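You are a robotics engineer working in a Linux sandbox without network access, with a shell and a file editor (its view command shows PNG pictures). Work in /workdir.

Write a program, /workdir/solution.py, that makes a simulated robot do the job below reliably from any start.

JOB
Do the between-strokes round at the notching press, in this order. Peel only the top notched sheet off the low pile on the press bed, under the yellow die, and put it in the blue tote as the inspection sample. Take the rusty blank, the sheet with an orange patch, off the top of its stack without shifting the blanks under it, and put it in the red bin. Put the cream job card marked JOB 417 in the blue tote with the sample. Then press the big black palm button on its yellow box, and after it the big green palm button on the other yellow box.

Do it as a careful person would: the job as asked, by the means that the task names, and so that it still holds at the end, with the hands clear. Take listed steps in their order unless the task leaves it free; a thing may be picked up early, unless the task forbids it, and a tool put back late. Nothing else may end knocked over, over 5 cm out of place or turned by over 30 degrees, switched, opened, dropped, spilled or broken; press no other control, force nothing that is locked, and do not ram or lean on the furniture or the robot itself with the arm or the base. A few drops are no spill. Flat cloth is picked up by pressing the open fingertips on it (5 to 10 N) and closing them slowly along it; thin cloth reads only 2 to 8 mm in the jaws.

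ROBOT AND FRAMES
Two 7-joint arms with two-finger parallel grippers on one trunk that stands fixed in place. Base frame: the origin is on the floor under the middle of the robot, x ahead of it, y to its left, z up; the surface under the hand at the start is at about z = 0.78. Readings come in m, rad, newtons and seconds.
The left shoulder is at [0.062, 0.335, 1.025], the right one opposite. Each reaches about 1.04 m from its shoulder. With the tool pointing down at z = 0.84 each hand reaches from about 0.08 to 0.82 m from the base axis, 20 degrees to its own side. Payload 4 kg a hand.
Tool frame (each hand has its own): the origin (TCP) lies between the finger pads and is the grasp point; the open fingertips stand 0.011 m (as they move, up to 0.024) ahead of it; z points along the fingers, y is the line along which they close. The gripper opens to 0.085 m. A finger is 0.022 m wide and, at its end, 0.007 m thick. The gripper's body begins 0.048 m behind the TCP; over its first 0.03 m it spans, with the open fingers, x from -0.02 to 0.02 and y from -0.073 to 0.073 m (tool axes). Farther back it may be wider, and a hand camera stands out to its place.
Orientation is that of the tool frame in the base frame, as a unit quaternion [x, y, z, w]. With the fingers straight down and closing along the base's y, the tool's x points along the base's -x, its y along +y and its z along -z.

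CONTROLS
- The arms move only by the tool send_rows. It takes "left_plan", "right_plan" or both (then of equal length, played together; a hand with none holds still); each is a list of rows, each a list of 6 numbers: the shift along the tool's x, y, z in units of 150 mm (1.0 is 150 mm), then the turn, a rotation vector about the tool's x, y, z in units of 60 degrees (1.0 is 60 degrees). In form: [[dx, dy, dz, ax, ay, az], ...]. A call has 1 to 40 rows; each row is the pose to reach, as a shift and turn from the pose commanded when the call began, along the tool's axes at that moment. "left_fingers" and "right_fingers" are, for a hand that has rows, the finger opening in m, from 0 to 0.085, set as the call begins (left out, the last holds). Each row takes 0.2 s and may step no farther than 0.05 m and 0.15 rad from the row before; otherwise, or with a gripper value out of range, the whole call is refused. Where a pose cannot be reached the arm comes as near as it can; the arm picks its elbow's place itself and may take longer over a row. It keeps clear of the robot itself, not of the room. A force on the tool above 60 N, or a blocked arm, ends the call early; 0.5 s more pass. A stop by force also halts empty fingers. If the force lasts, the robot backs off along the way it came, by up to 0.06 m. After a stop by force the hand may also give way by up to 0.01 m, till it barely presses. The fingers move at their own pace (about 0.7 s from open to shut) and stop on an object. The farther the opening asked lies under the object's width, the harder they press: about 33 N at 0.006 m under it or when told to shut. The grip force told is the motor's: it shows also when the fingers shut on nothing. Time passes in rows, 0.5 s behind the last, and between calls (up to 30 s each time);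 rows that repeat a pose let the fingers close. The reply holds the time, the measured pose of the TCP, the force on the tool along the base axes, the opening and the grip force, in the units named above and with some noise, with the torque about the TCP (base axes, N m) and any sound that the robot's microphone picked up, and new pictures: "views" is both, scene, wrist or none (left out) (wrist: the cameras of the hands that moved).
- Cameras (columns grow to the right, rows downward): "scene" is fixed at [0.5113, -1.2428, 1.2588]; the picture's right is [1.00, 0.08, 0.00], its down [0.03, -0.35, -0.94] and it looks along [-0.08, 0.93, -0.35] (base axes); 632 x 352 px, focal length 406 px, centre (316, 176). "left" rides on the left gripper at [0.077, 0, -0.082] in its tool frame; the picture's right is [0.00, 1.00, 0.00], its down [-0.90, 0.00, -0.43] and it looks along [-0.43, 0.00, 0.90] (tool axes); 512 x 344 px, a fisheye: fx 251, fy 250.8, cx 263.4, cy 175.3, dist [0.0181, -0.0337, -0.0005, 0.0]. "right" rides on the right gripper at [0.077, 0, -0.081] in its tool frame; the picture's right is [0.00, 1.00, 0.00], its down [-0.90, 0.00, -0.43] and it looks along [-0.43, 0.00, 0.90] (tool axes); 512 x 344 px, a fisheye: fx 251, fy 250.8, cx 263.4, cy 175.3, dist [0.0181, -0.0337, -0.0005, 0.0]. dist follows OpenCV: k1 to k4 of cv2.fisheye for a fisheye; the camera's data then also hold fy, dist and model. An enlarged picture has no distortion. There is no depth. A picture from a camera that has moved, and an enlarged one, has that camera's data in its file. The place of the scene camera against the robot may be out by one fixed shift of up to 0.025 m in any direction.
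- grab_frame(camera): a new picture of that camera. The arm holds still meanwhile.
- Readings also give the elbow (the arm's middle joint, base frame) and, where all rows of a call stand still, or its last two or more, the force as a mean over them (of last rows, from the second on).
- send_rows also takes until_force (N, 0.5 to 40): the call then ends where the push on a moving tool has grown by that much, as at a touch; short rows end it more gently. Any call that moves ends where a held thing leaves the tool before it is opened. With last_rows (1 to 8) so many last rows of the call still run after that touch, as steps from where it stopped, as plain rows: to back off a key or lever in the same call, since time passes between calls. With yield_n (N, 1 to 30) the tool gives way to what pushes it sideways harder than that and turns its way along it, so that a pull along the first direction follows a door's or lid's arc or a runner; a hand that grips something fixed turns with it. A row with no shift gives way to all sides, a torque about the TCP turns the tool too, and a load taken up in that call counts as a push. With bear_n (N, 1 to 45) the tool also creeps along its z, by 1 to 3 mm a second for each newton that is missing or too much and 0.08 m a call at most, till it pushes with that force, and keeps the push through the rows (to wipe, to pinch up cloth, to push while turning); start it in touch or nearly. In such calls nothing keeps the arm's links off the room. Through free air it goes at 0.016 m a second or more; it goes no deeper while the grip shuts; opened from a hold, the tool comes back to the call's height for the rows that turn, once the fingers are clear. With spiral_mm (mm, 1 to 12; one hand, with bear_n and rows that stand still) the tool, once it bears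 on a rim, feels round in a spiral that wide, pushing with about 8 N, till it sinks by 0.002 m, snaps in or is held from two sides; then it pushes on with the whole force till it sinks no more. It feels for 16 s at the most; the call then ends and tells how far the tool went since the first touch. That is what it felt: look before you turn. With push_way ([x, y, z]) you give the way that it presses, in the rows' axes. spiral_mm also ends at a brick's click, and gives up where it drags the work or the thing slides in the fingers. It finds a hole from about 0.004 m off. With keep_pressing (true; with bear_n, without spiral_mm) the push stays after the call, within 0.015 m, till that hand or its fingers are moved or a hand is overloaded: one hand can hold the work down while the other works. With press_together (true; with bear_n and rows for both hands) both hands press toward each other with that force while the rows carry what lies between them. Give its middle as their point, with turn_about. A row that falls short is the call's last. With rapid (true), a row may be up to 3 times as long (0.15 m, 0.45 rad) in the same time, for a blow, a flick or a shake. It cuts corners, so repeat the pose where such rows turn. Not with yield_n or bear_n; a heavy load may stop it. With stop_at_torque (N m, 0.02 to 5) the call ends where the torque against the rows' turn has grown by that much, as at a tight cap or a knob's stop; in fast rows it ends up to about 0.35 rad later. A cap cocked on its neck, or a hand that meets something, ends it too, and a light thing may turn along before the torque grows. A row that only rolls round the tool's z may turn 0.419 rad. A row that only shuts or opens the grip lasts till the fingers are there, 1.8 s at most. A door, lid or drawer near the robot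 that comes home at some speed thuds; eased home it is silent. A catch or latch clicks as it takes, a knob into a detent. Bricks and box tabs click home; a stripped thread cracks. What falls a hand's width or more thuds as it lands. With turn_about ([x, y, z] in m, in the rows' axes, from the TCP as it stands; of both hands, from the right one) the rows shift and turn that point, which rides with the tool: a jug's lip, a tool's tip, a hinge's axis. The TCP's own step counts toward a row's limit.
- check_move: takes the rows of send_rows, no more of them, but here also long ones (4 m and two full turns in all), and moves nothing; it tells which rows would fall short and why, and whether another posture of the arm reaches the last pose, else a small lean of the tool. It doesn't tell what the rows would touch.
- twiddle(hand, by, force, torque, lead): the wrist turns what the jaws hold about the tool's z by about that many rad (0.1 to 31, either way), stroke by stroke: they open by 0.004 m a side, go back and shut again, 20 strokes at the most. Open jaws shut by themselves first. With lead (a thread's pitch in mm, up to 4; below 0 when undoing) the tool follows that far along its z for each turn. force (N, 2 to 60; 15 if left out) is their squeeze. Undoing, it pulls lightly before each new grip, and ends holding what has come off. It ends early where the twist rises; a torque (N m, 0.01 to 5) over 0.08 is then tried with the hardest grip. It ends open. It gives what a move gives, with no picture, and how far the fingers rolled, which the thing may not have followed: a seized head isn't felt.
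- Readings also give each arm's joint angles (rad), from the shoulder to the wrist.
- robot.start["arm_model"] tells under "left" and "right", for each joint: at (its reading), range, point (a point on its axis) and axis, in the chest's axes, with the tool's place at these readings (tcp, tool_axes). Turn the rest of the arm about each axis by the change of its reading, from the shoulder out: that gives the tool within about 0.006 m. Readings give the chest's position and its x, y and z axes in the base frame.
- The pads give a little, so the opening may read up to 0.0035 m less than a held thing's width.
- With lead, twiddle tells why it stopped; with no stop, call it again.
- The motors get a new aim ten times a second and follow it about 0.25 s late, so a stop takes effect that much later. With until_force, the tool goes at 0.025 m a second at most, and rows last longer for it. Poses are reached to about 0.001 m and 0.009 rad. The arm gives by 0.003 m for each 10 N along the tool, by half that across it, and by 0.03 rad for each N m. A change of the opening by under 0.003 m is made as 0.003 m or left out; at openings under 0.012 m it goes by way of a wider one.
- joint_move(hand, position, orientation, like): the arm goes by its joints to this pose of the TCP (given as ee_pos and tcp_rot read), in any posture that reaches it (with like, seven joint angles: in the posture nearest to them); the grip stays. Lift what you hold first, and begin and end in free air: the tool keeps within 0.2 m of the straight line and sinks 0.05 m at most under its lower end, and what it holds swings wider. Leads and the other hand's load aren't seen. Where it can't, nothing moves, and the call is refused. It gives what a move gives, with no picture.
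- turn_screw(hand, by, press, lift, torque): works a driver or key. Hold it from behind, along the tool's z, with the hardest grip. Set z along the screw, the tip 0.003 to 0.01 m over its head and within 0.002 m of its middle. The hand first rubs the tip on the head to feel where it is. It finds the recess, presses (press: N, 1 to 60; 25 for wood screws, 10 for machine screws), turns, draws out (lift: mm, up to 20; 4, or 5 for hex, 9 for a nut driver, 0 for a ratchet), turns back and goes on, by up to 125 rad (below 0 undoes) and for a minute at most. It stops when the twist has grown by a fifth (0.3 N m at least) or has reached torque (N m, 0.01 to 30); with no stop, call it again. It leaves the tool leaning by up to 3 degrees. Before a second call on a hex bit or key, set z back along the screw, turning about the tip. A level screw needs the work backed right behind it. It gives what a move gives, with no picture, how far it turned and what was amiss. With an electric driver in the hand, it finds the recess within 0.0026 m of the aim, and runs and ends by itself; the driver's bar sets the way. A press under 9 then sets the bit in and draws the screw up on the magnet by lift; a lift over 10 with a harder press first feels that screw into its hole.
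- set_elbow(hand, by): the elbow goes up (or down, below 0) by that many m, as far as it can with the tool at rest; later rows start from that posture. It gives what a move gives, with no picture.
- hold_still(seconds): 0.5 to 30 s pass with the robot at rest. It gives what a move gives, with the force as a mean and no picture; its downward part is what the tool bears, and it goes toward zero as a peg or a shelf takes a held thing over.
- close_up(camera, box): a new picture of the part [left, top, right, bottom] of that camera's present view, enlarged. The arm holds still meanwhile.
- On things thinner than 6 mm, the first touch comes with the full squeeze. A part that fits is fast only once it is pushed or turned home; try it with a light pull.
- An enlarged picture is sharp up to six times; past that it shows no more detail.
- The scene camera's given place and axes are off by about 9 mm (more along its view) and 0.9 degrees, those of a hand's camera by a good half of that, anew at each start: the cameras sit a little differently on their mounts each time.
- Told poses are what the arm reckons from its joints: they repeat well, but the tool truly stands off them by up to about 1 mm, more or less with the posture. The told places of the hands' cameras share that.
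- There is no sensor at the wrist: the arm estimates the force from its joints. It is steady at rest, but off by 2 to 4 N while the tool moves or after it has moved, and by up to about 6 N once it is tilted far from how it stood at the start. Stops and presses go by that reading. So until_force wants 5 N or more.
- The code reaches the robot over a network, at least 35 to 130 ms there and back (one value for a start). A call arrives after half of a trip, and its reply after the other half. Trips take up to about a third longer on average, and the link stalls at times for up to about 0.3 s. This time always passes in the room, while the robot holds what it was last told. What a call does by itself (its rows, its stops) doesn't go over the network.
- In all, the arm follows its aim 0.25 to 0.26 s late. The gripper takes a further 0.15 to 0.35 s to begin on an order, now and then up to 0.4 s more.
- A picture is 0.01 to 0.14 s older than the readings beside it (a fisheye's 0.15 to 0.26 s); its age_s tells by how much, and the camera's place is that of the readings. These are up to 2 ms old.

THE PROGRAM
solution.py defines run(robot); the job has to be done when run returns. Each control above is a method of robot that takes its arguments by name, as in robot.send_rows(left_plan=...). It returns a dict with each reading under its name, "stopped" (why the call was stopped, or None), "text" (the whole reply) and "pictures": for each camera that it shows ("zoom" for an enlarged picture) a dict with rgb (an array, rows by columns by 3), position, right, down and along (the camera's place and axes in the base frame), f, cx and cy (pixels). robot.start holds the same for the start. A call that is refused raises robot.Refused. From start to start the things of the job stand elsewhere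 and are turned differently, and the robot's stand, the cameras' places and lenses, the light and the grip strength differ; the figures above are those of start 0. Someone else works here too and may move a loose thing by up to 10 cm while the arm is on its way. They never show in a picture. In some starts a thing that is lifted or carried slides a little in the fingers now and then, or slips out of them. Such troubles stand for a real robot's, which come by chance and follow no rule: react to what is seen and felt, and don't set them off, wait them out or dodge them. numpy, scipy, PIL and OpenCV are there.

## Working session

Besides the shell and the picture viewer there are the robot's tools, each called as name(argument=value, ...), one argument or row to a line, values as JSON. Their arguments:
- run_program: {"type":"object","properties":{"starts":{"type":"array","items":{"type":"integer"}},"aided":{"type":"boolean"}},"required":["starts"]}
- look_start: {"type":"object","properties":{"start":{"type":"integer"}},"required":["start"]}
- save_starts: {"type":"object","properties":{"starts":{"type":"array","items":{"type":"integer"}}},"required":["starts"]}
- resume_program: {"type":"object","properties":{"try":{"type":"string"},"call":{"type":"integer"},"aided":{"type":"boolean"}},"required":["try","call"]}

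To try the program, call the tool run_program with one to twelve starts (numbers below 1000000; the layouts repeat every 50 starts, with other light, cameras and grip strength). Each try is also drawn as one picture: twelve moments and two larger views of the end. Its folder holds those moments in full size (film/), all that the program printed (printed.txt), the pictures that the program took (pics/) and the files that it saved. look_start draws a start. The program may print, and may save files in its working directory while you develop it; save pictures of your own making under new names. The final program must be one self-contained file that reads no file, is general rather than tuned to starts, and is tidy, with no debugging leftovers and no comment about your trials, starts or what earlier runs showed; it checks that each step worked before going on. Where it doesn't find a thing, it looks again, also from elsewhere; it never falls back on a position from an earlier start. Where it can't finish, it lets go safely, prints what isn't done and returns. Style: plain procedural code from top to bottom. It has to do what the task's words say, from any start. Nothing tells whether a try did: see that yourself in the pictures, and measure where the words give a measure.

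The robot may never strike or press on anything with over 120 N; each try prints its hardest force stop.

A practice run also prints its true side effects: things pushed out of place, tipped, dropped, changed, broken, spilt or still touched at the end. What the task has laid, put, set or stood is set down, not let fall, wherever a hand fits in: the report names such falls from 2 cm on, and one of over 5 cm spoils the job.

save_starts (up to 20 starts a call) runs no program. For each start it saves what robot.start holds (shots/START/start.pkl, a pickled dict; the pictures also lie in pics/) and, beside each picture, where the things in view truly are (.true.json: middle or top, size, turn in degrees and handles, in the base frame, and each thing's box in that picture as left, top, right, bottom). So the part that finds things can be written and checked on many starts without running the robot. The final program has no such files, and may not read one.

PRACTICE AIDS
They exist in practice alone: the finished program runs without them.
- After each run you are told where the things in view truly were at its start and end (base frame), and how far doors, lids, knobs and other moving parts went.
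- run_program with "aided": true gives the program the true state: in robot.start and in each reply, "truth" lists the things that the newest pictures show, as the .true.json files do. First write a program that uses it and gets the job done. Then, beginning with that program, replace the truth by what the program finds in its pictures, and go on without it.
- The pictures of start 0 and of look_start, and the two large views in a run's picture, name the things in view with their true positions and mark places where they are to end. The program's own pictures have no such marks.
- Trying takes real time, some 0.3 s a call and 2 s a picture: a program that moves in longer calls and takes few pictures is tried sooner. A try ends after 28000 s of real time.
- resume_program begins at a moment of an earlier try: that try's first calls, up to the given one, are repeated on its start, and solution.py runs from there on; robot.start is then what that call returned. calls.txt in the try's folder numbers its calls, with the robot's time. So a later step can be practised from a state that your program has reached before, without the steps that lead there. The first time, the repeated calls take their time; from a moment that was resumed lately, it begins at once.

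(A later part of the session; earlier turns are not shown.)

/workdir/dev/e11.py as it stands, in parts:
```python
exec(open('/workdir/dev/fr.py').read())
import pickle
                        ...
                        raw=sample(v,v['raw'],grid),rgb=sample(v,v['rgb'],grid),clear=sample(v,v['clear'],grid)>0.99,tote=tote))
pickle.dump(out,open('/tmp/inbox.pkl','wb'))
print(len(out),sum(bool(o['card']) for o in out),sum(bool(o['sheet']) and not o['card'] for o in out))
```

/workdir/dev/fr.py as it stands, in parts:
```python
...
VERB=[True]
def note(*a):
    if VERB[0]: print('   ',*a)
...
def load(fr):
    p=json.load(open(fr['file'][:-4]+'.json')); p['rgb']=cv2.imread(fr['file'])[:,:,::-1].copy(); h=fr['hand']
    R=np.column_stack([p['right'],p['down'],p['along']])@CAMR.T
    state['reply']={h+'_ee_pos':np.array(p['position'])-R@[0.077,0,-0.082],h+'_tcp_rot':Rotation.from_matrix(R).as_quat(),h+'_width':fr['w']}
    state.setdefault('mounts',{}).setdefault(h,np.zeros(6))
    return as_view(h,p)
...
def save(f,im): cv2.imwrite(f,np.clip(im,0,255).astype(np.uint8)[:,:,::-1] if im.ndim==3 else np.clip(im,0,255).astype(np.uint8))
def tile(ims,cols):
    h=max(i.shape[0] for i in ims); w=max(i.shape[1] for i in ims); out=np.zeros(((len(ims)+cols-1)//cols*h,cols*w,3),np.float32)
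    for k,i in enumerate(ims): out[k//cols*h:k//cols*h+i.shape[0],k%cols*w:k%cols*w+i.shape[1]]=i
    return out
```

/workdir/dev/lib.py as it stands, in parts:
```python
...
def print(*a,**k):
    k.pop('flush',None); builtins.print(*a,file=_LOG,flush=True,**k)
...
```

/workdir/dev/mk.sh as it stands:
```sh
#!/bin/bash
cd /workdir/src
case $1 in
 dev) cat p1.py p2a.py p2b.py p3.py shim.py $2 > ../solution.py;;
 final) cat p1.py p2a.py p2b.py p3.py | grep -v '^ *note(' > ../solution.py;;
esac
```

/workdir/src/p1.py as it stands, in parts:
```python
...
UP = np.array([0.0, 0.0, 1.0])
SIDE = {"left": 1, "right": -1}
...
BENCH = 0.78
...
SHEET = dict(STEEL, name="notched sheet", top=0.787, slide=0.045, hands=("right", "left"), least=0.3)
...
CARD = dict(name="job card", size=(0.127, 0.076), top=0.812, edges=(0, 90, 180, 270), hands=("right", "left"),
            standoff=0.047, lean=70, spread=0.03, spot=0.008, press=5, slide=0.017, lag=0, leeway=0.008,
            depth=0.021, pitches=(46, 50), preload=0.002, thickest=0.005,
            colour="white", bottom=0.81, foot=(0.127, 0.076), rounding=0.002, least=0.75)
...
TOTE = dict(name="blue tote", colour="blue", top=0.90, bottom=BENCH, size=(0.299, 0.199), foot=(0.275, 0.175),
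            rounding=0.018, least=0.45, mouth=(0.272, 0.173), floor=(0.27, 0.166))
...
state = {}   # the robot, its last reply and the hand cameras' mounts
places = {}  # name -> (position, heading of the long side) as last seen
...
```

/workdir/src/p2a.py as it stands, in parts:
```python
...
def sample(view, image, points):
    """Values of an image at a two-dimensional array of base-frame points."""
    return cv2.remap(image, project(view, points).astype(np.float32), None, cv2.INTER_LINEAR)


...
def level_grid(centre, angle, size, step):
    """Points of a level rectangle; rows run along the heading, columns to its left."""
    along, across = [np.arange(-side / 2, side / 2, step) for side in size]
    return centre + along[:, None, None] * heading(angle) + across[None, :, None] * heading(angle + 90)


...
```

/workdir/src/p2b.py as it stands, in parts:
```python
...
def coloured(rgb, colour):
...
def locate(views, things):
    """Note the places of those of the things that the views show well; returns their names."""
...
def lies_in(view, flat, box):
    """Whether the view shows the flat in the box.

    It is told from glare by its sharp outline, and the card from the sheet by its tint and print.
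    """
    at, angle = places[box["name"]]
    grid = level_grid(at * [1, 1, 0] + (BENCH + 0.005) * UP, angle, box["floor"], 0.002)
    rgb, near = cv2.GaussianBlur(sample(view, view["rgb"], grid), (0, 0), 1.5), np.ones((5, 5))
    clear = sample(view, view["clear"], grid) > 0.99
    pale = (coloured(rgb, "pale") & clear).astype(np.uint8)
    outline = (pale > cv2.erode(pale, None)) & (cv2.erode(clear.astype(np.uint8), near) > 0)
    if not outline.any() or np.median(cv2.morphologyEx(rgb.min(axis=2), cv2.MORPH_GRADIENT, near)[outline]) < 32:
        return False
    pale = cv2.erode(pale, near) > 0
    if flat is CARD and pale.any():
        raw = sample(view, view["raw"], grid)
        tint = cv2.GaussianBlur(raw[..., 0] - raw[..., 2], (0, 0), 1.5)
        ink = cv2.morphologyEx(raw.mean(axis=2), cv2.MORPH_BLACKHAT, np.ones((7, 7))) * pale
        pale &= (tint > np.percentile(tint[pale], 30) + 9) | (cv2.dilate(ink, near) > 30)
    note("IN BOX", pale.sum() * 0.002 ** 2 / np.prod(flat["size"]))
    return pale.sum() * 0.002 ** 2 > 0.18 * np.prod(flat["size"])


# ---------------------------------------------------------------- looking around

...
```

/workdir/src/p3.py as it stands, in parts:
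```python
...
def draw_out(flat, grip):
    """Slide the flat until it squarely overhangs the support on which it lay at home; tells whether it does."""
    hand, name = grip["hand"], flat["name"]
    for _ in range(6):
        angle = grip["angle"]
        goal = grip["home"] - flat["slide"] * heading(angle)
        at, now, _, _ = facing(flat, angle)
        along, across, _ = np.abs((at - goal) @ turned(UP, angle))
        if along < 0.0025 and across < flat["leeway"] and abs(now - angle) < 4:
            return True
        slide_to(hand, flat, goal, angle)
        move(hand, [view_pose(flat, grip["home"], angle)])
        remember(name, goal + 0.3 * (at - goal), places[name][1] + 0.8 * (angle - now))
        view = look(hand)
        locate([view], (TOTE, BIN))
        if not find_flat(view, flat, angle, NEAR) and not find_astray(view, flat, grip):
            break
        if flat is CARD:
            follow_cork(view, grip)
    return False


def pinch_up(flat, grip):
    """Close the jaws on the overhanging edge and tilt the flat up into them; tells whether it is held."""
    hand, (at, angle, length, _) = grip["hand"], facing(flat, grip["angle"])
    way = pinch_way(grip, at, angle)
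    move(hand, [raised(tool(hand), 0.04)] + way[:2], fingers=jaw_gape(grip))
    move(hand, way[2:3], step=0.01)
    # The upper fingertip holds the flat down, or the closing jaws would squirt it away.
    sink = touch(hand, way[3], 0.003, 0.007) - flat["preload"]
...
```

View /tmp/m.png

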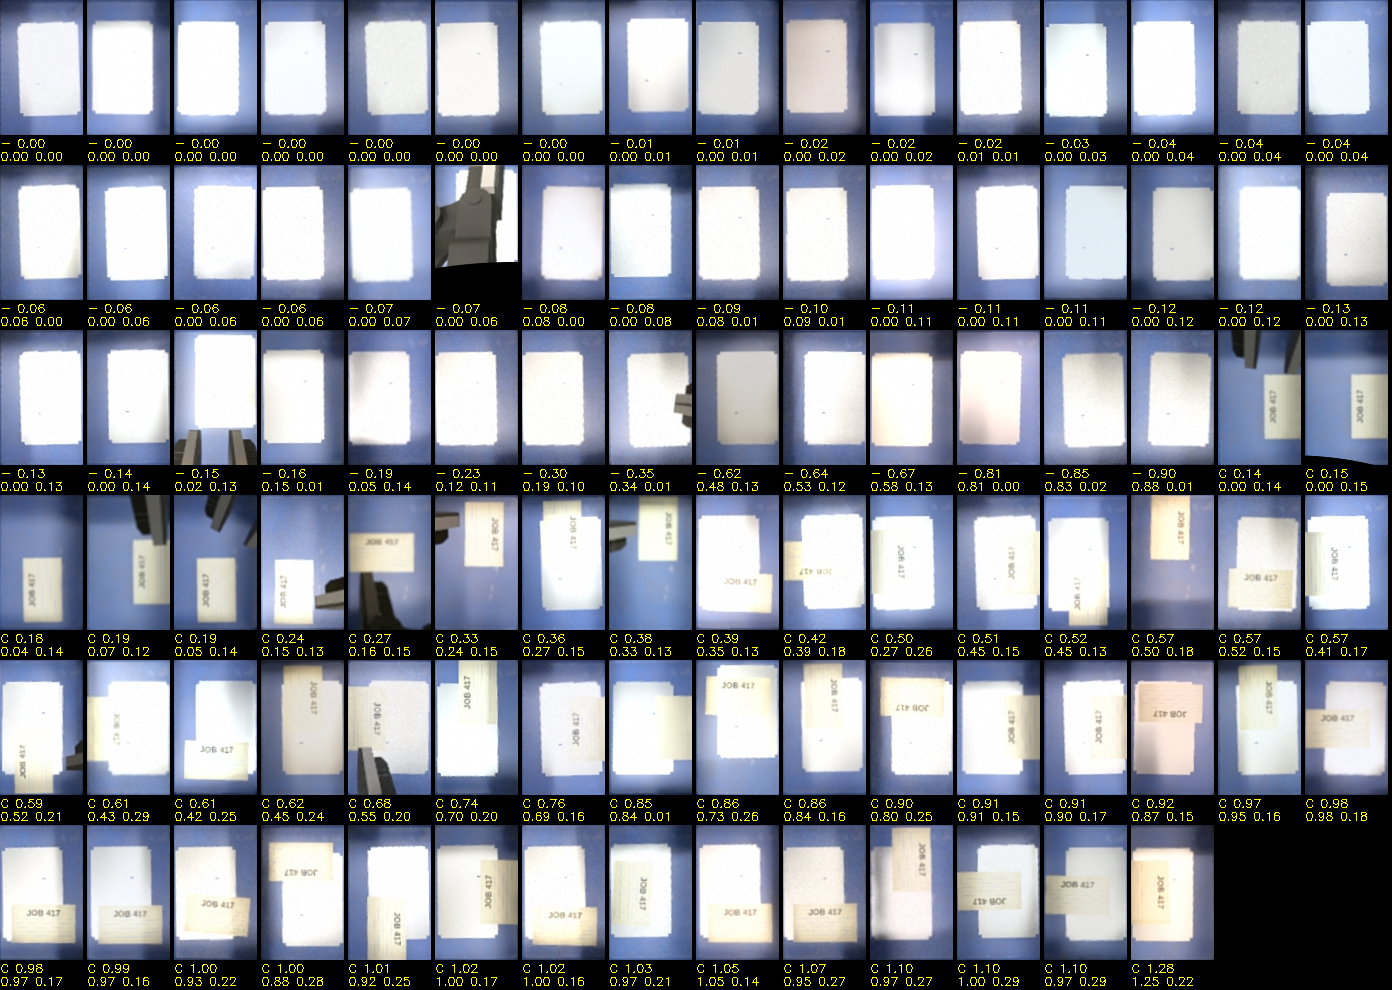

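```bash
cd /workdir && cat > dev/e13.py <<'E'
exec(open('/workdir/dev/fr.py').read())
import pickle
VERB[0]=False
D=pickle.load(open('/tmp/inbox.pkl','rb'))
# frames of unaided runs: the tote is located in the picture itself
X=[]
for d in sorted(glob.glob('/workdir/runs/062_*')):
    state['mounts']={h:np.zeros(6) for h in SIDE}; places.clear()
    for f in sorted(glob.glob(d+'/pics/*.png')):
        n=int(os.path.basename(f)[:3]); h=f.split('_')[-1][:-4]
        if n<85 or h=='scene': continue
        v=load(dict(file=f,hand=h,w=0.016))
        if v['at'][2]<1.1 or not locate([v],[TOTE]): continue
        at,angle=places[TOTE['name']]
        if np.linalg.norm((v['at']-at)[:2])>0.2: continue
        grid=level_grid(at*[1,1,0]+(BENCH+0.005)*UP,angle,TOTE['floor'],0.002)
        X.append(dict(run=d,file=f,who=['x','seen_in'],card=None,sheet=True,w=0.016,raw=sample(v,v['raw'],grid),rgb=sample(v,v['rgb'],grid),clear=sample(v,v['clear'],grid)>0.99))
pickle.dump(X,open('/tmp/inbox2.pkl','wb')); print(len(X))
E
python dev/e13.py
cat > dev/e12.py <<'E'
exec(open('/workdir/dev/fr.py').read())
import pickle
D=pickle.load(open('/tmp/inbox.pkl','rb'))
P=[o for o in D if o['who'][1]=='seen_in' and o['sheet']]+pickle.load(open('/tmp/inbox2.pkl','rb'))
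def meas(o):
    rgb, near = cv2.GaussianBlur(o['rgb'], (0, 0), 1.5), np.ones((5, 5))
    pale = (coloured(rgb, "pale") & o['clear']).astype(np.uint8)
    area=cv2.erode(pale, near).sum()*0.002**2/np.prod(SHEET['size'])
    inner = cv2.erode(pale, np.ones((9,9)),borderValue=0) > 0
    if not inner.any(): return 0,0,0,inner
    blue=o['raw'][...,2]
    det=np.abs(cv2.GaussianBlur(blue,(0,0),0.8)-cv2.GaussianBlur(blue,(0,0),2))
    ink = cv2.morphologyEx(o['raw'].mean(axis=2), cv2.MORPH_BLACKHAT, np.ones((5, 5)))
    tint=cv2.GaussianBlur(o['raw'][...,0]-o['raw'][...,2],(0,0),1)
    step=cv2.morphologyEx(tint,cv2.MORPH_GRADIENT,near)
    return (inner&(ink>25)).sum(),(inner&(step>10)).sum(),area,inner&(step>10)
ims=[]
for o in sorted(P,key=lambda o:max(meas(o)[0]/40,meas(o)[1]/100)):
    m=meas(o); r=o['raw'].copy(); r[m[3]]=[255,0,0]
    im=np.ascontiguousarray(np.pad(r,((0,30),(0,4),(0,0))))
    cv2.putText(im,"%s %.2f"%('?' if o['card'] is None else 'C' if o['card'] else '-',m[2]),(0,147),0,0.4,(255,255,0),1)
    cv2.putText(im,"%d %d"%m[:2],(0,160),0,0.4,(255,255,0),1)
    ims.append(im)
save('/tmp/m.png',tile(ims,20))
E
python dev/e12.py
```

```text
33
```

View /tmp/m.png

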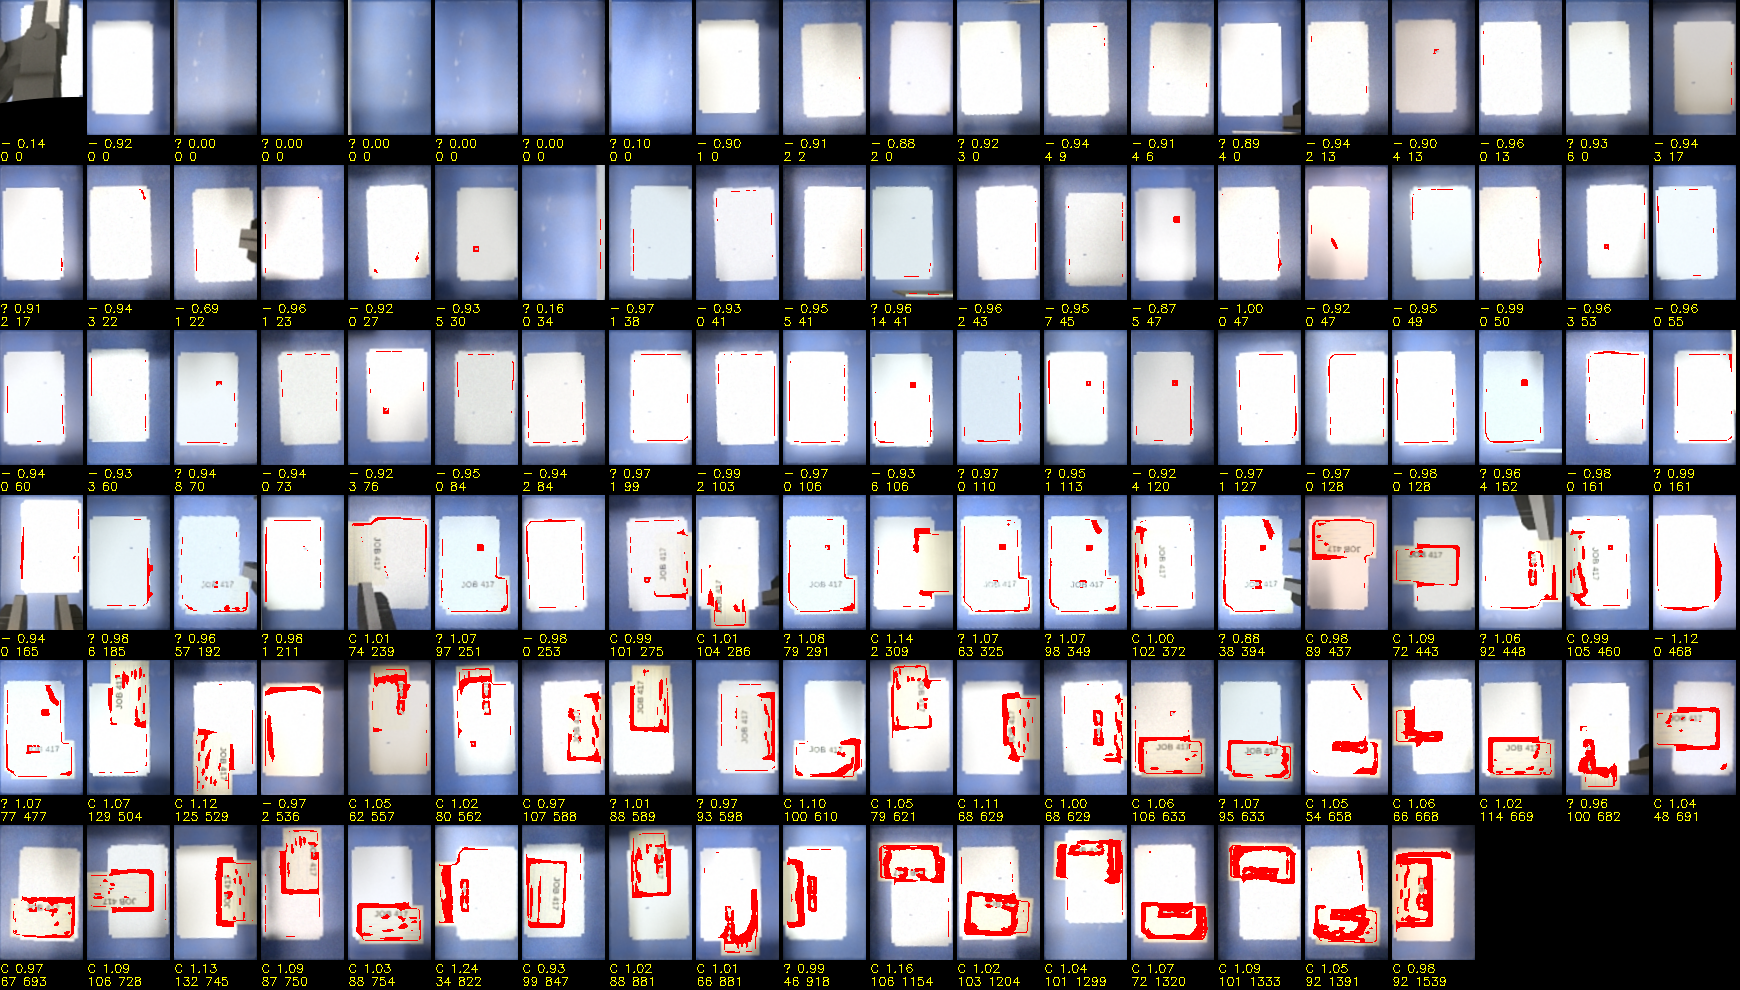

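```bash
cd /workdir && cat > dev/e12.py <<'E'
exec(open('/workdir/dev/fr.py').read())
import pickle
D=pickle.load(open('/tmp/inbox.pkl','rb'))
P=[o for o in D if o['who'][1]=='seen_in' and (o['sheet'] or o['card'])]+pickle.load(open('/tmp/inbox2.pkl','rb'))
def meas(o,k,th):
    rgb, near = cv2.GaussianBlur(o['rgb'], (0, 0), 1.5), np.ones((5, 5))
    pale = (coloured(rgb, "pale") & o['clear']).astype(np.uint8)
    inner = cv2.erode(pale, np.ones((9,9)),borderValue=0) > 0
    inner2 = cv2.erode(pale, np.ones((k,k)),borderValue=0) > 0
    ink = cv2.morphologyEx(o['raw'].mean(axis=2), cv2.MORPH_BLACKHAT, np.ones((5, 5)))
    tint=cv2.GaussianBlur(o['raw'][...,0]-o['raw'][...,2],(0,0),1)
    step=cv2.morphologyEx(tint,cv2.MORPH_GRADIENT,near)
    return int((inner&(ink>25)).sum()),int((inner2&(step>th)).sum()),int((inner2&(ink>25)).sum())
for k,th in ((13,10),(13,8),(15,8),(17,8),(17,7)):
    M=[meas(o,k,th) for o in P]
    print(k,th,'neg',sorted(m[1] for m in M if m[0]<20)[-12:],'pos',sorted(m[1] for m in M if m[0]>=20)[:25], 'facedown',[m for m,o in zip(M,P) if o['card'] and m[0]<20], 'ink2',sorted(m[2] for m in M if m[0]>=20)[:5])
E
python dev/e12.py; grep -h "^PUT" runs/05[3-9]*/log.txt runs/06*/log.txt | awk '{print $4}' | sort | uniq -c
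```

```text
13 10 neg [25, 29, 30, 32, 35, 36, 38, 47, 47, 202, 222, 346] pos [0, 0, 0, 0, 19, 21, 49, 56, 58, 61, 61, 146, 148, 162, 178, 210, 218, 228, 238, 315, 338, 338, 350, 351, 361] facedown [(2, 222, 2)] ink2 [20, 30, 34, 38, 45]
13 8 neg [54, 54, 56, 56, 57, 90, 91, 106, 119, 237, 516, 641] pos [0, 15, 26, 77, 88, 102, 126, 136, 141, 170, 197, 286, 322, 386, 387, 388, 393, 397, 410, 423, 432, 563, 571, 611, 646] facedown [(2, 516, 2)] ink2 [20, 30, 34, 38, 45]
15 8 neg [51, 51, 54, 54, 55, 56, 78, 85, 119, 154, 492, 508] pos [0, 13, 26, 65, 71, 82, 101, 107, 117, 146, 152, 243, 280, 335, 336, 345, 356, 361, 361, 373, 384, 506, 525, 571, 585] facedown [(2, 492, 2)] ink2 [20, 30, 34, 37, 38]
17 8 neg [46, 51, 54, 54, 55, 56, 70, 76, 87, 119, 385, 467] pos [0, 7, 26, 47, 59, 65, 74, 82, 100, 126, 138, 203, 246, 270, 277, 295, 323, 330, 331, 333, 349, 439, 486, 493, 498] facedown [(2, 467, 2)] ink2 [18, 27, 31, 34, 36]
17 7 neg [57, 60, 62, 71, 91, 92, 106, 108, 140, 193, 484, 697] pos [0, 16, 57, 60, 126, 134, 145, 164, 168, 179, 243, 289, 294, 329, 344, 354, 421, 425, 493, 524, 534, 538, 553, 593, 630] facedown [(2, 697, 2)] ink2 [18, 27, 31, 34, 36]
    117 True
```

```bash
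cd /workdir && python - <<'E'
p='src/p2b.py'; s=open(p).read()
old=s[s.index('    pale = cv2.erode(pale, near) > 0\n    if flat is CARD and pale.any():'):s.index('# ---------------------------------------------------------------- looking around')]
new='''    if flat is CARD:
        raw = sample(view, view["raw"], grid)
        ink = cv2.morphologyEx(raw.mean(axis=2), cv2.MORPH_BLACKHAT, near)
        edge = cv2.morphologyEx(cv2.GaussianBlur(raw[..., 0] - raw[..., 2], (0, 0), 1), cv2.MORPH_GRADIENT, near)
        inner, innermost = [cv2.erode(pale, near, iterations=count, borderValue=0) > 0 for count in (2, 3)]
        note("IN BOX card", np.sum(ink[inner] > 25), np.sum(edge[innermost] > 10))
        return np.sum(ink[inner] > 25) > 20 or np.sum(edge[innermost] > 10) > 100
    note("IN BOX", cv2.erode(pale, near).sum() * 0.002 ** 2 / np.prod(flat["size"]))
    return cv2.erode(pale, near).sum() * 0.002 ** 2 > 0.18 * np.prod(flat["size"])


'''
s=s.replace(old,new)
s=s.replace("and the card from the sheet by its tint and print.","and the card from the sheet by its print or its tinted edge.")
open(p,'w').write(s)
E
cat > /tmp/c.py <<'E'
exec(open('/workdir/dev/fr.py').read())
d='/workdir/runs/062_start1030/pics/'
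for f in ['100_right','174_right','177_right','182_right']:
    v=load(dict(file=d+f+'.png',hand='right',w=0.016)); locate([v],[TOTE]); print(f,lies_in(v,CARD,TOTE),lies_in(v,SHEET,TOTE))
E
python /tmp/c.py | grep -v QUAL; dev/mk.sh dev; cat dev/pe.sh dev/after.sh
```

```text
    IN BOX card 0 0
    IN BOX 0.9666666666666668
100_right False True
    IN BOX card 77 238
    IN BOX 1.0686486486486486
174_right True True
    IN BOX card 38 178
    IN BOX 0.8836036036036036
177_right True True
    IN BOX card 98 146
    IN BOX 1.0745945945945947
182_right True True
#!/bin/bash
# perception lines of a run
grep -E "^(MOUNT|QUALITY|EDGES|IN BOX|GRIP|PUT|FAILED|TROUBLE)|ERR|REFUSED|TRUE" /workdir/runs/$1/log.txt | sed 's/np.float64//g; s/\(\.[0-9][0-9][0-9]\)[0-9]*/\1/g; s/  */ /g; s/\[ /[/g' | awk '/^(QUALITY|EDGES)/{printf "%s", $0; next} {print}' | sed "s/QUALITY/Q/g; s/ERR [a-z ]*/ERR /; s/'//g" | cut -c1-170
#!/bin/bash
# log after the practice drop, short
sed -n '/^DROP/,$p' /workdir/runs/$1/log.txt | grep -vE "^(QUALITY|EDGES)|ERR (blue|red)" | sed 's/send_rows  send</ /; s/grab_frame/PIC/; s/joint_move joints_to<travel/J /; s/np.float64//g; s/array//g; s/F \[[^]]*\]//; s/  */ /g; s/\[ /[/g; s/\(\.[0-9][0-9][0-9]\)[0-9]*/\1/g' | cut -c1-${2:-150}
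```

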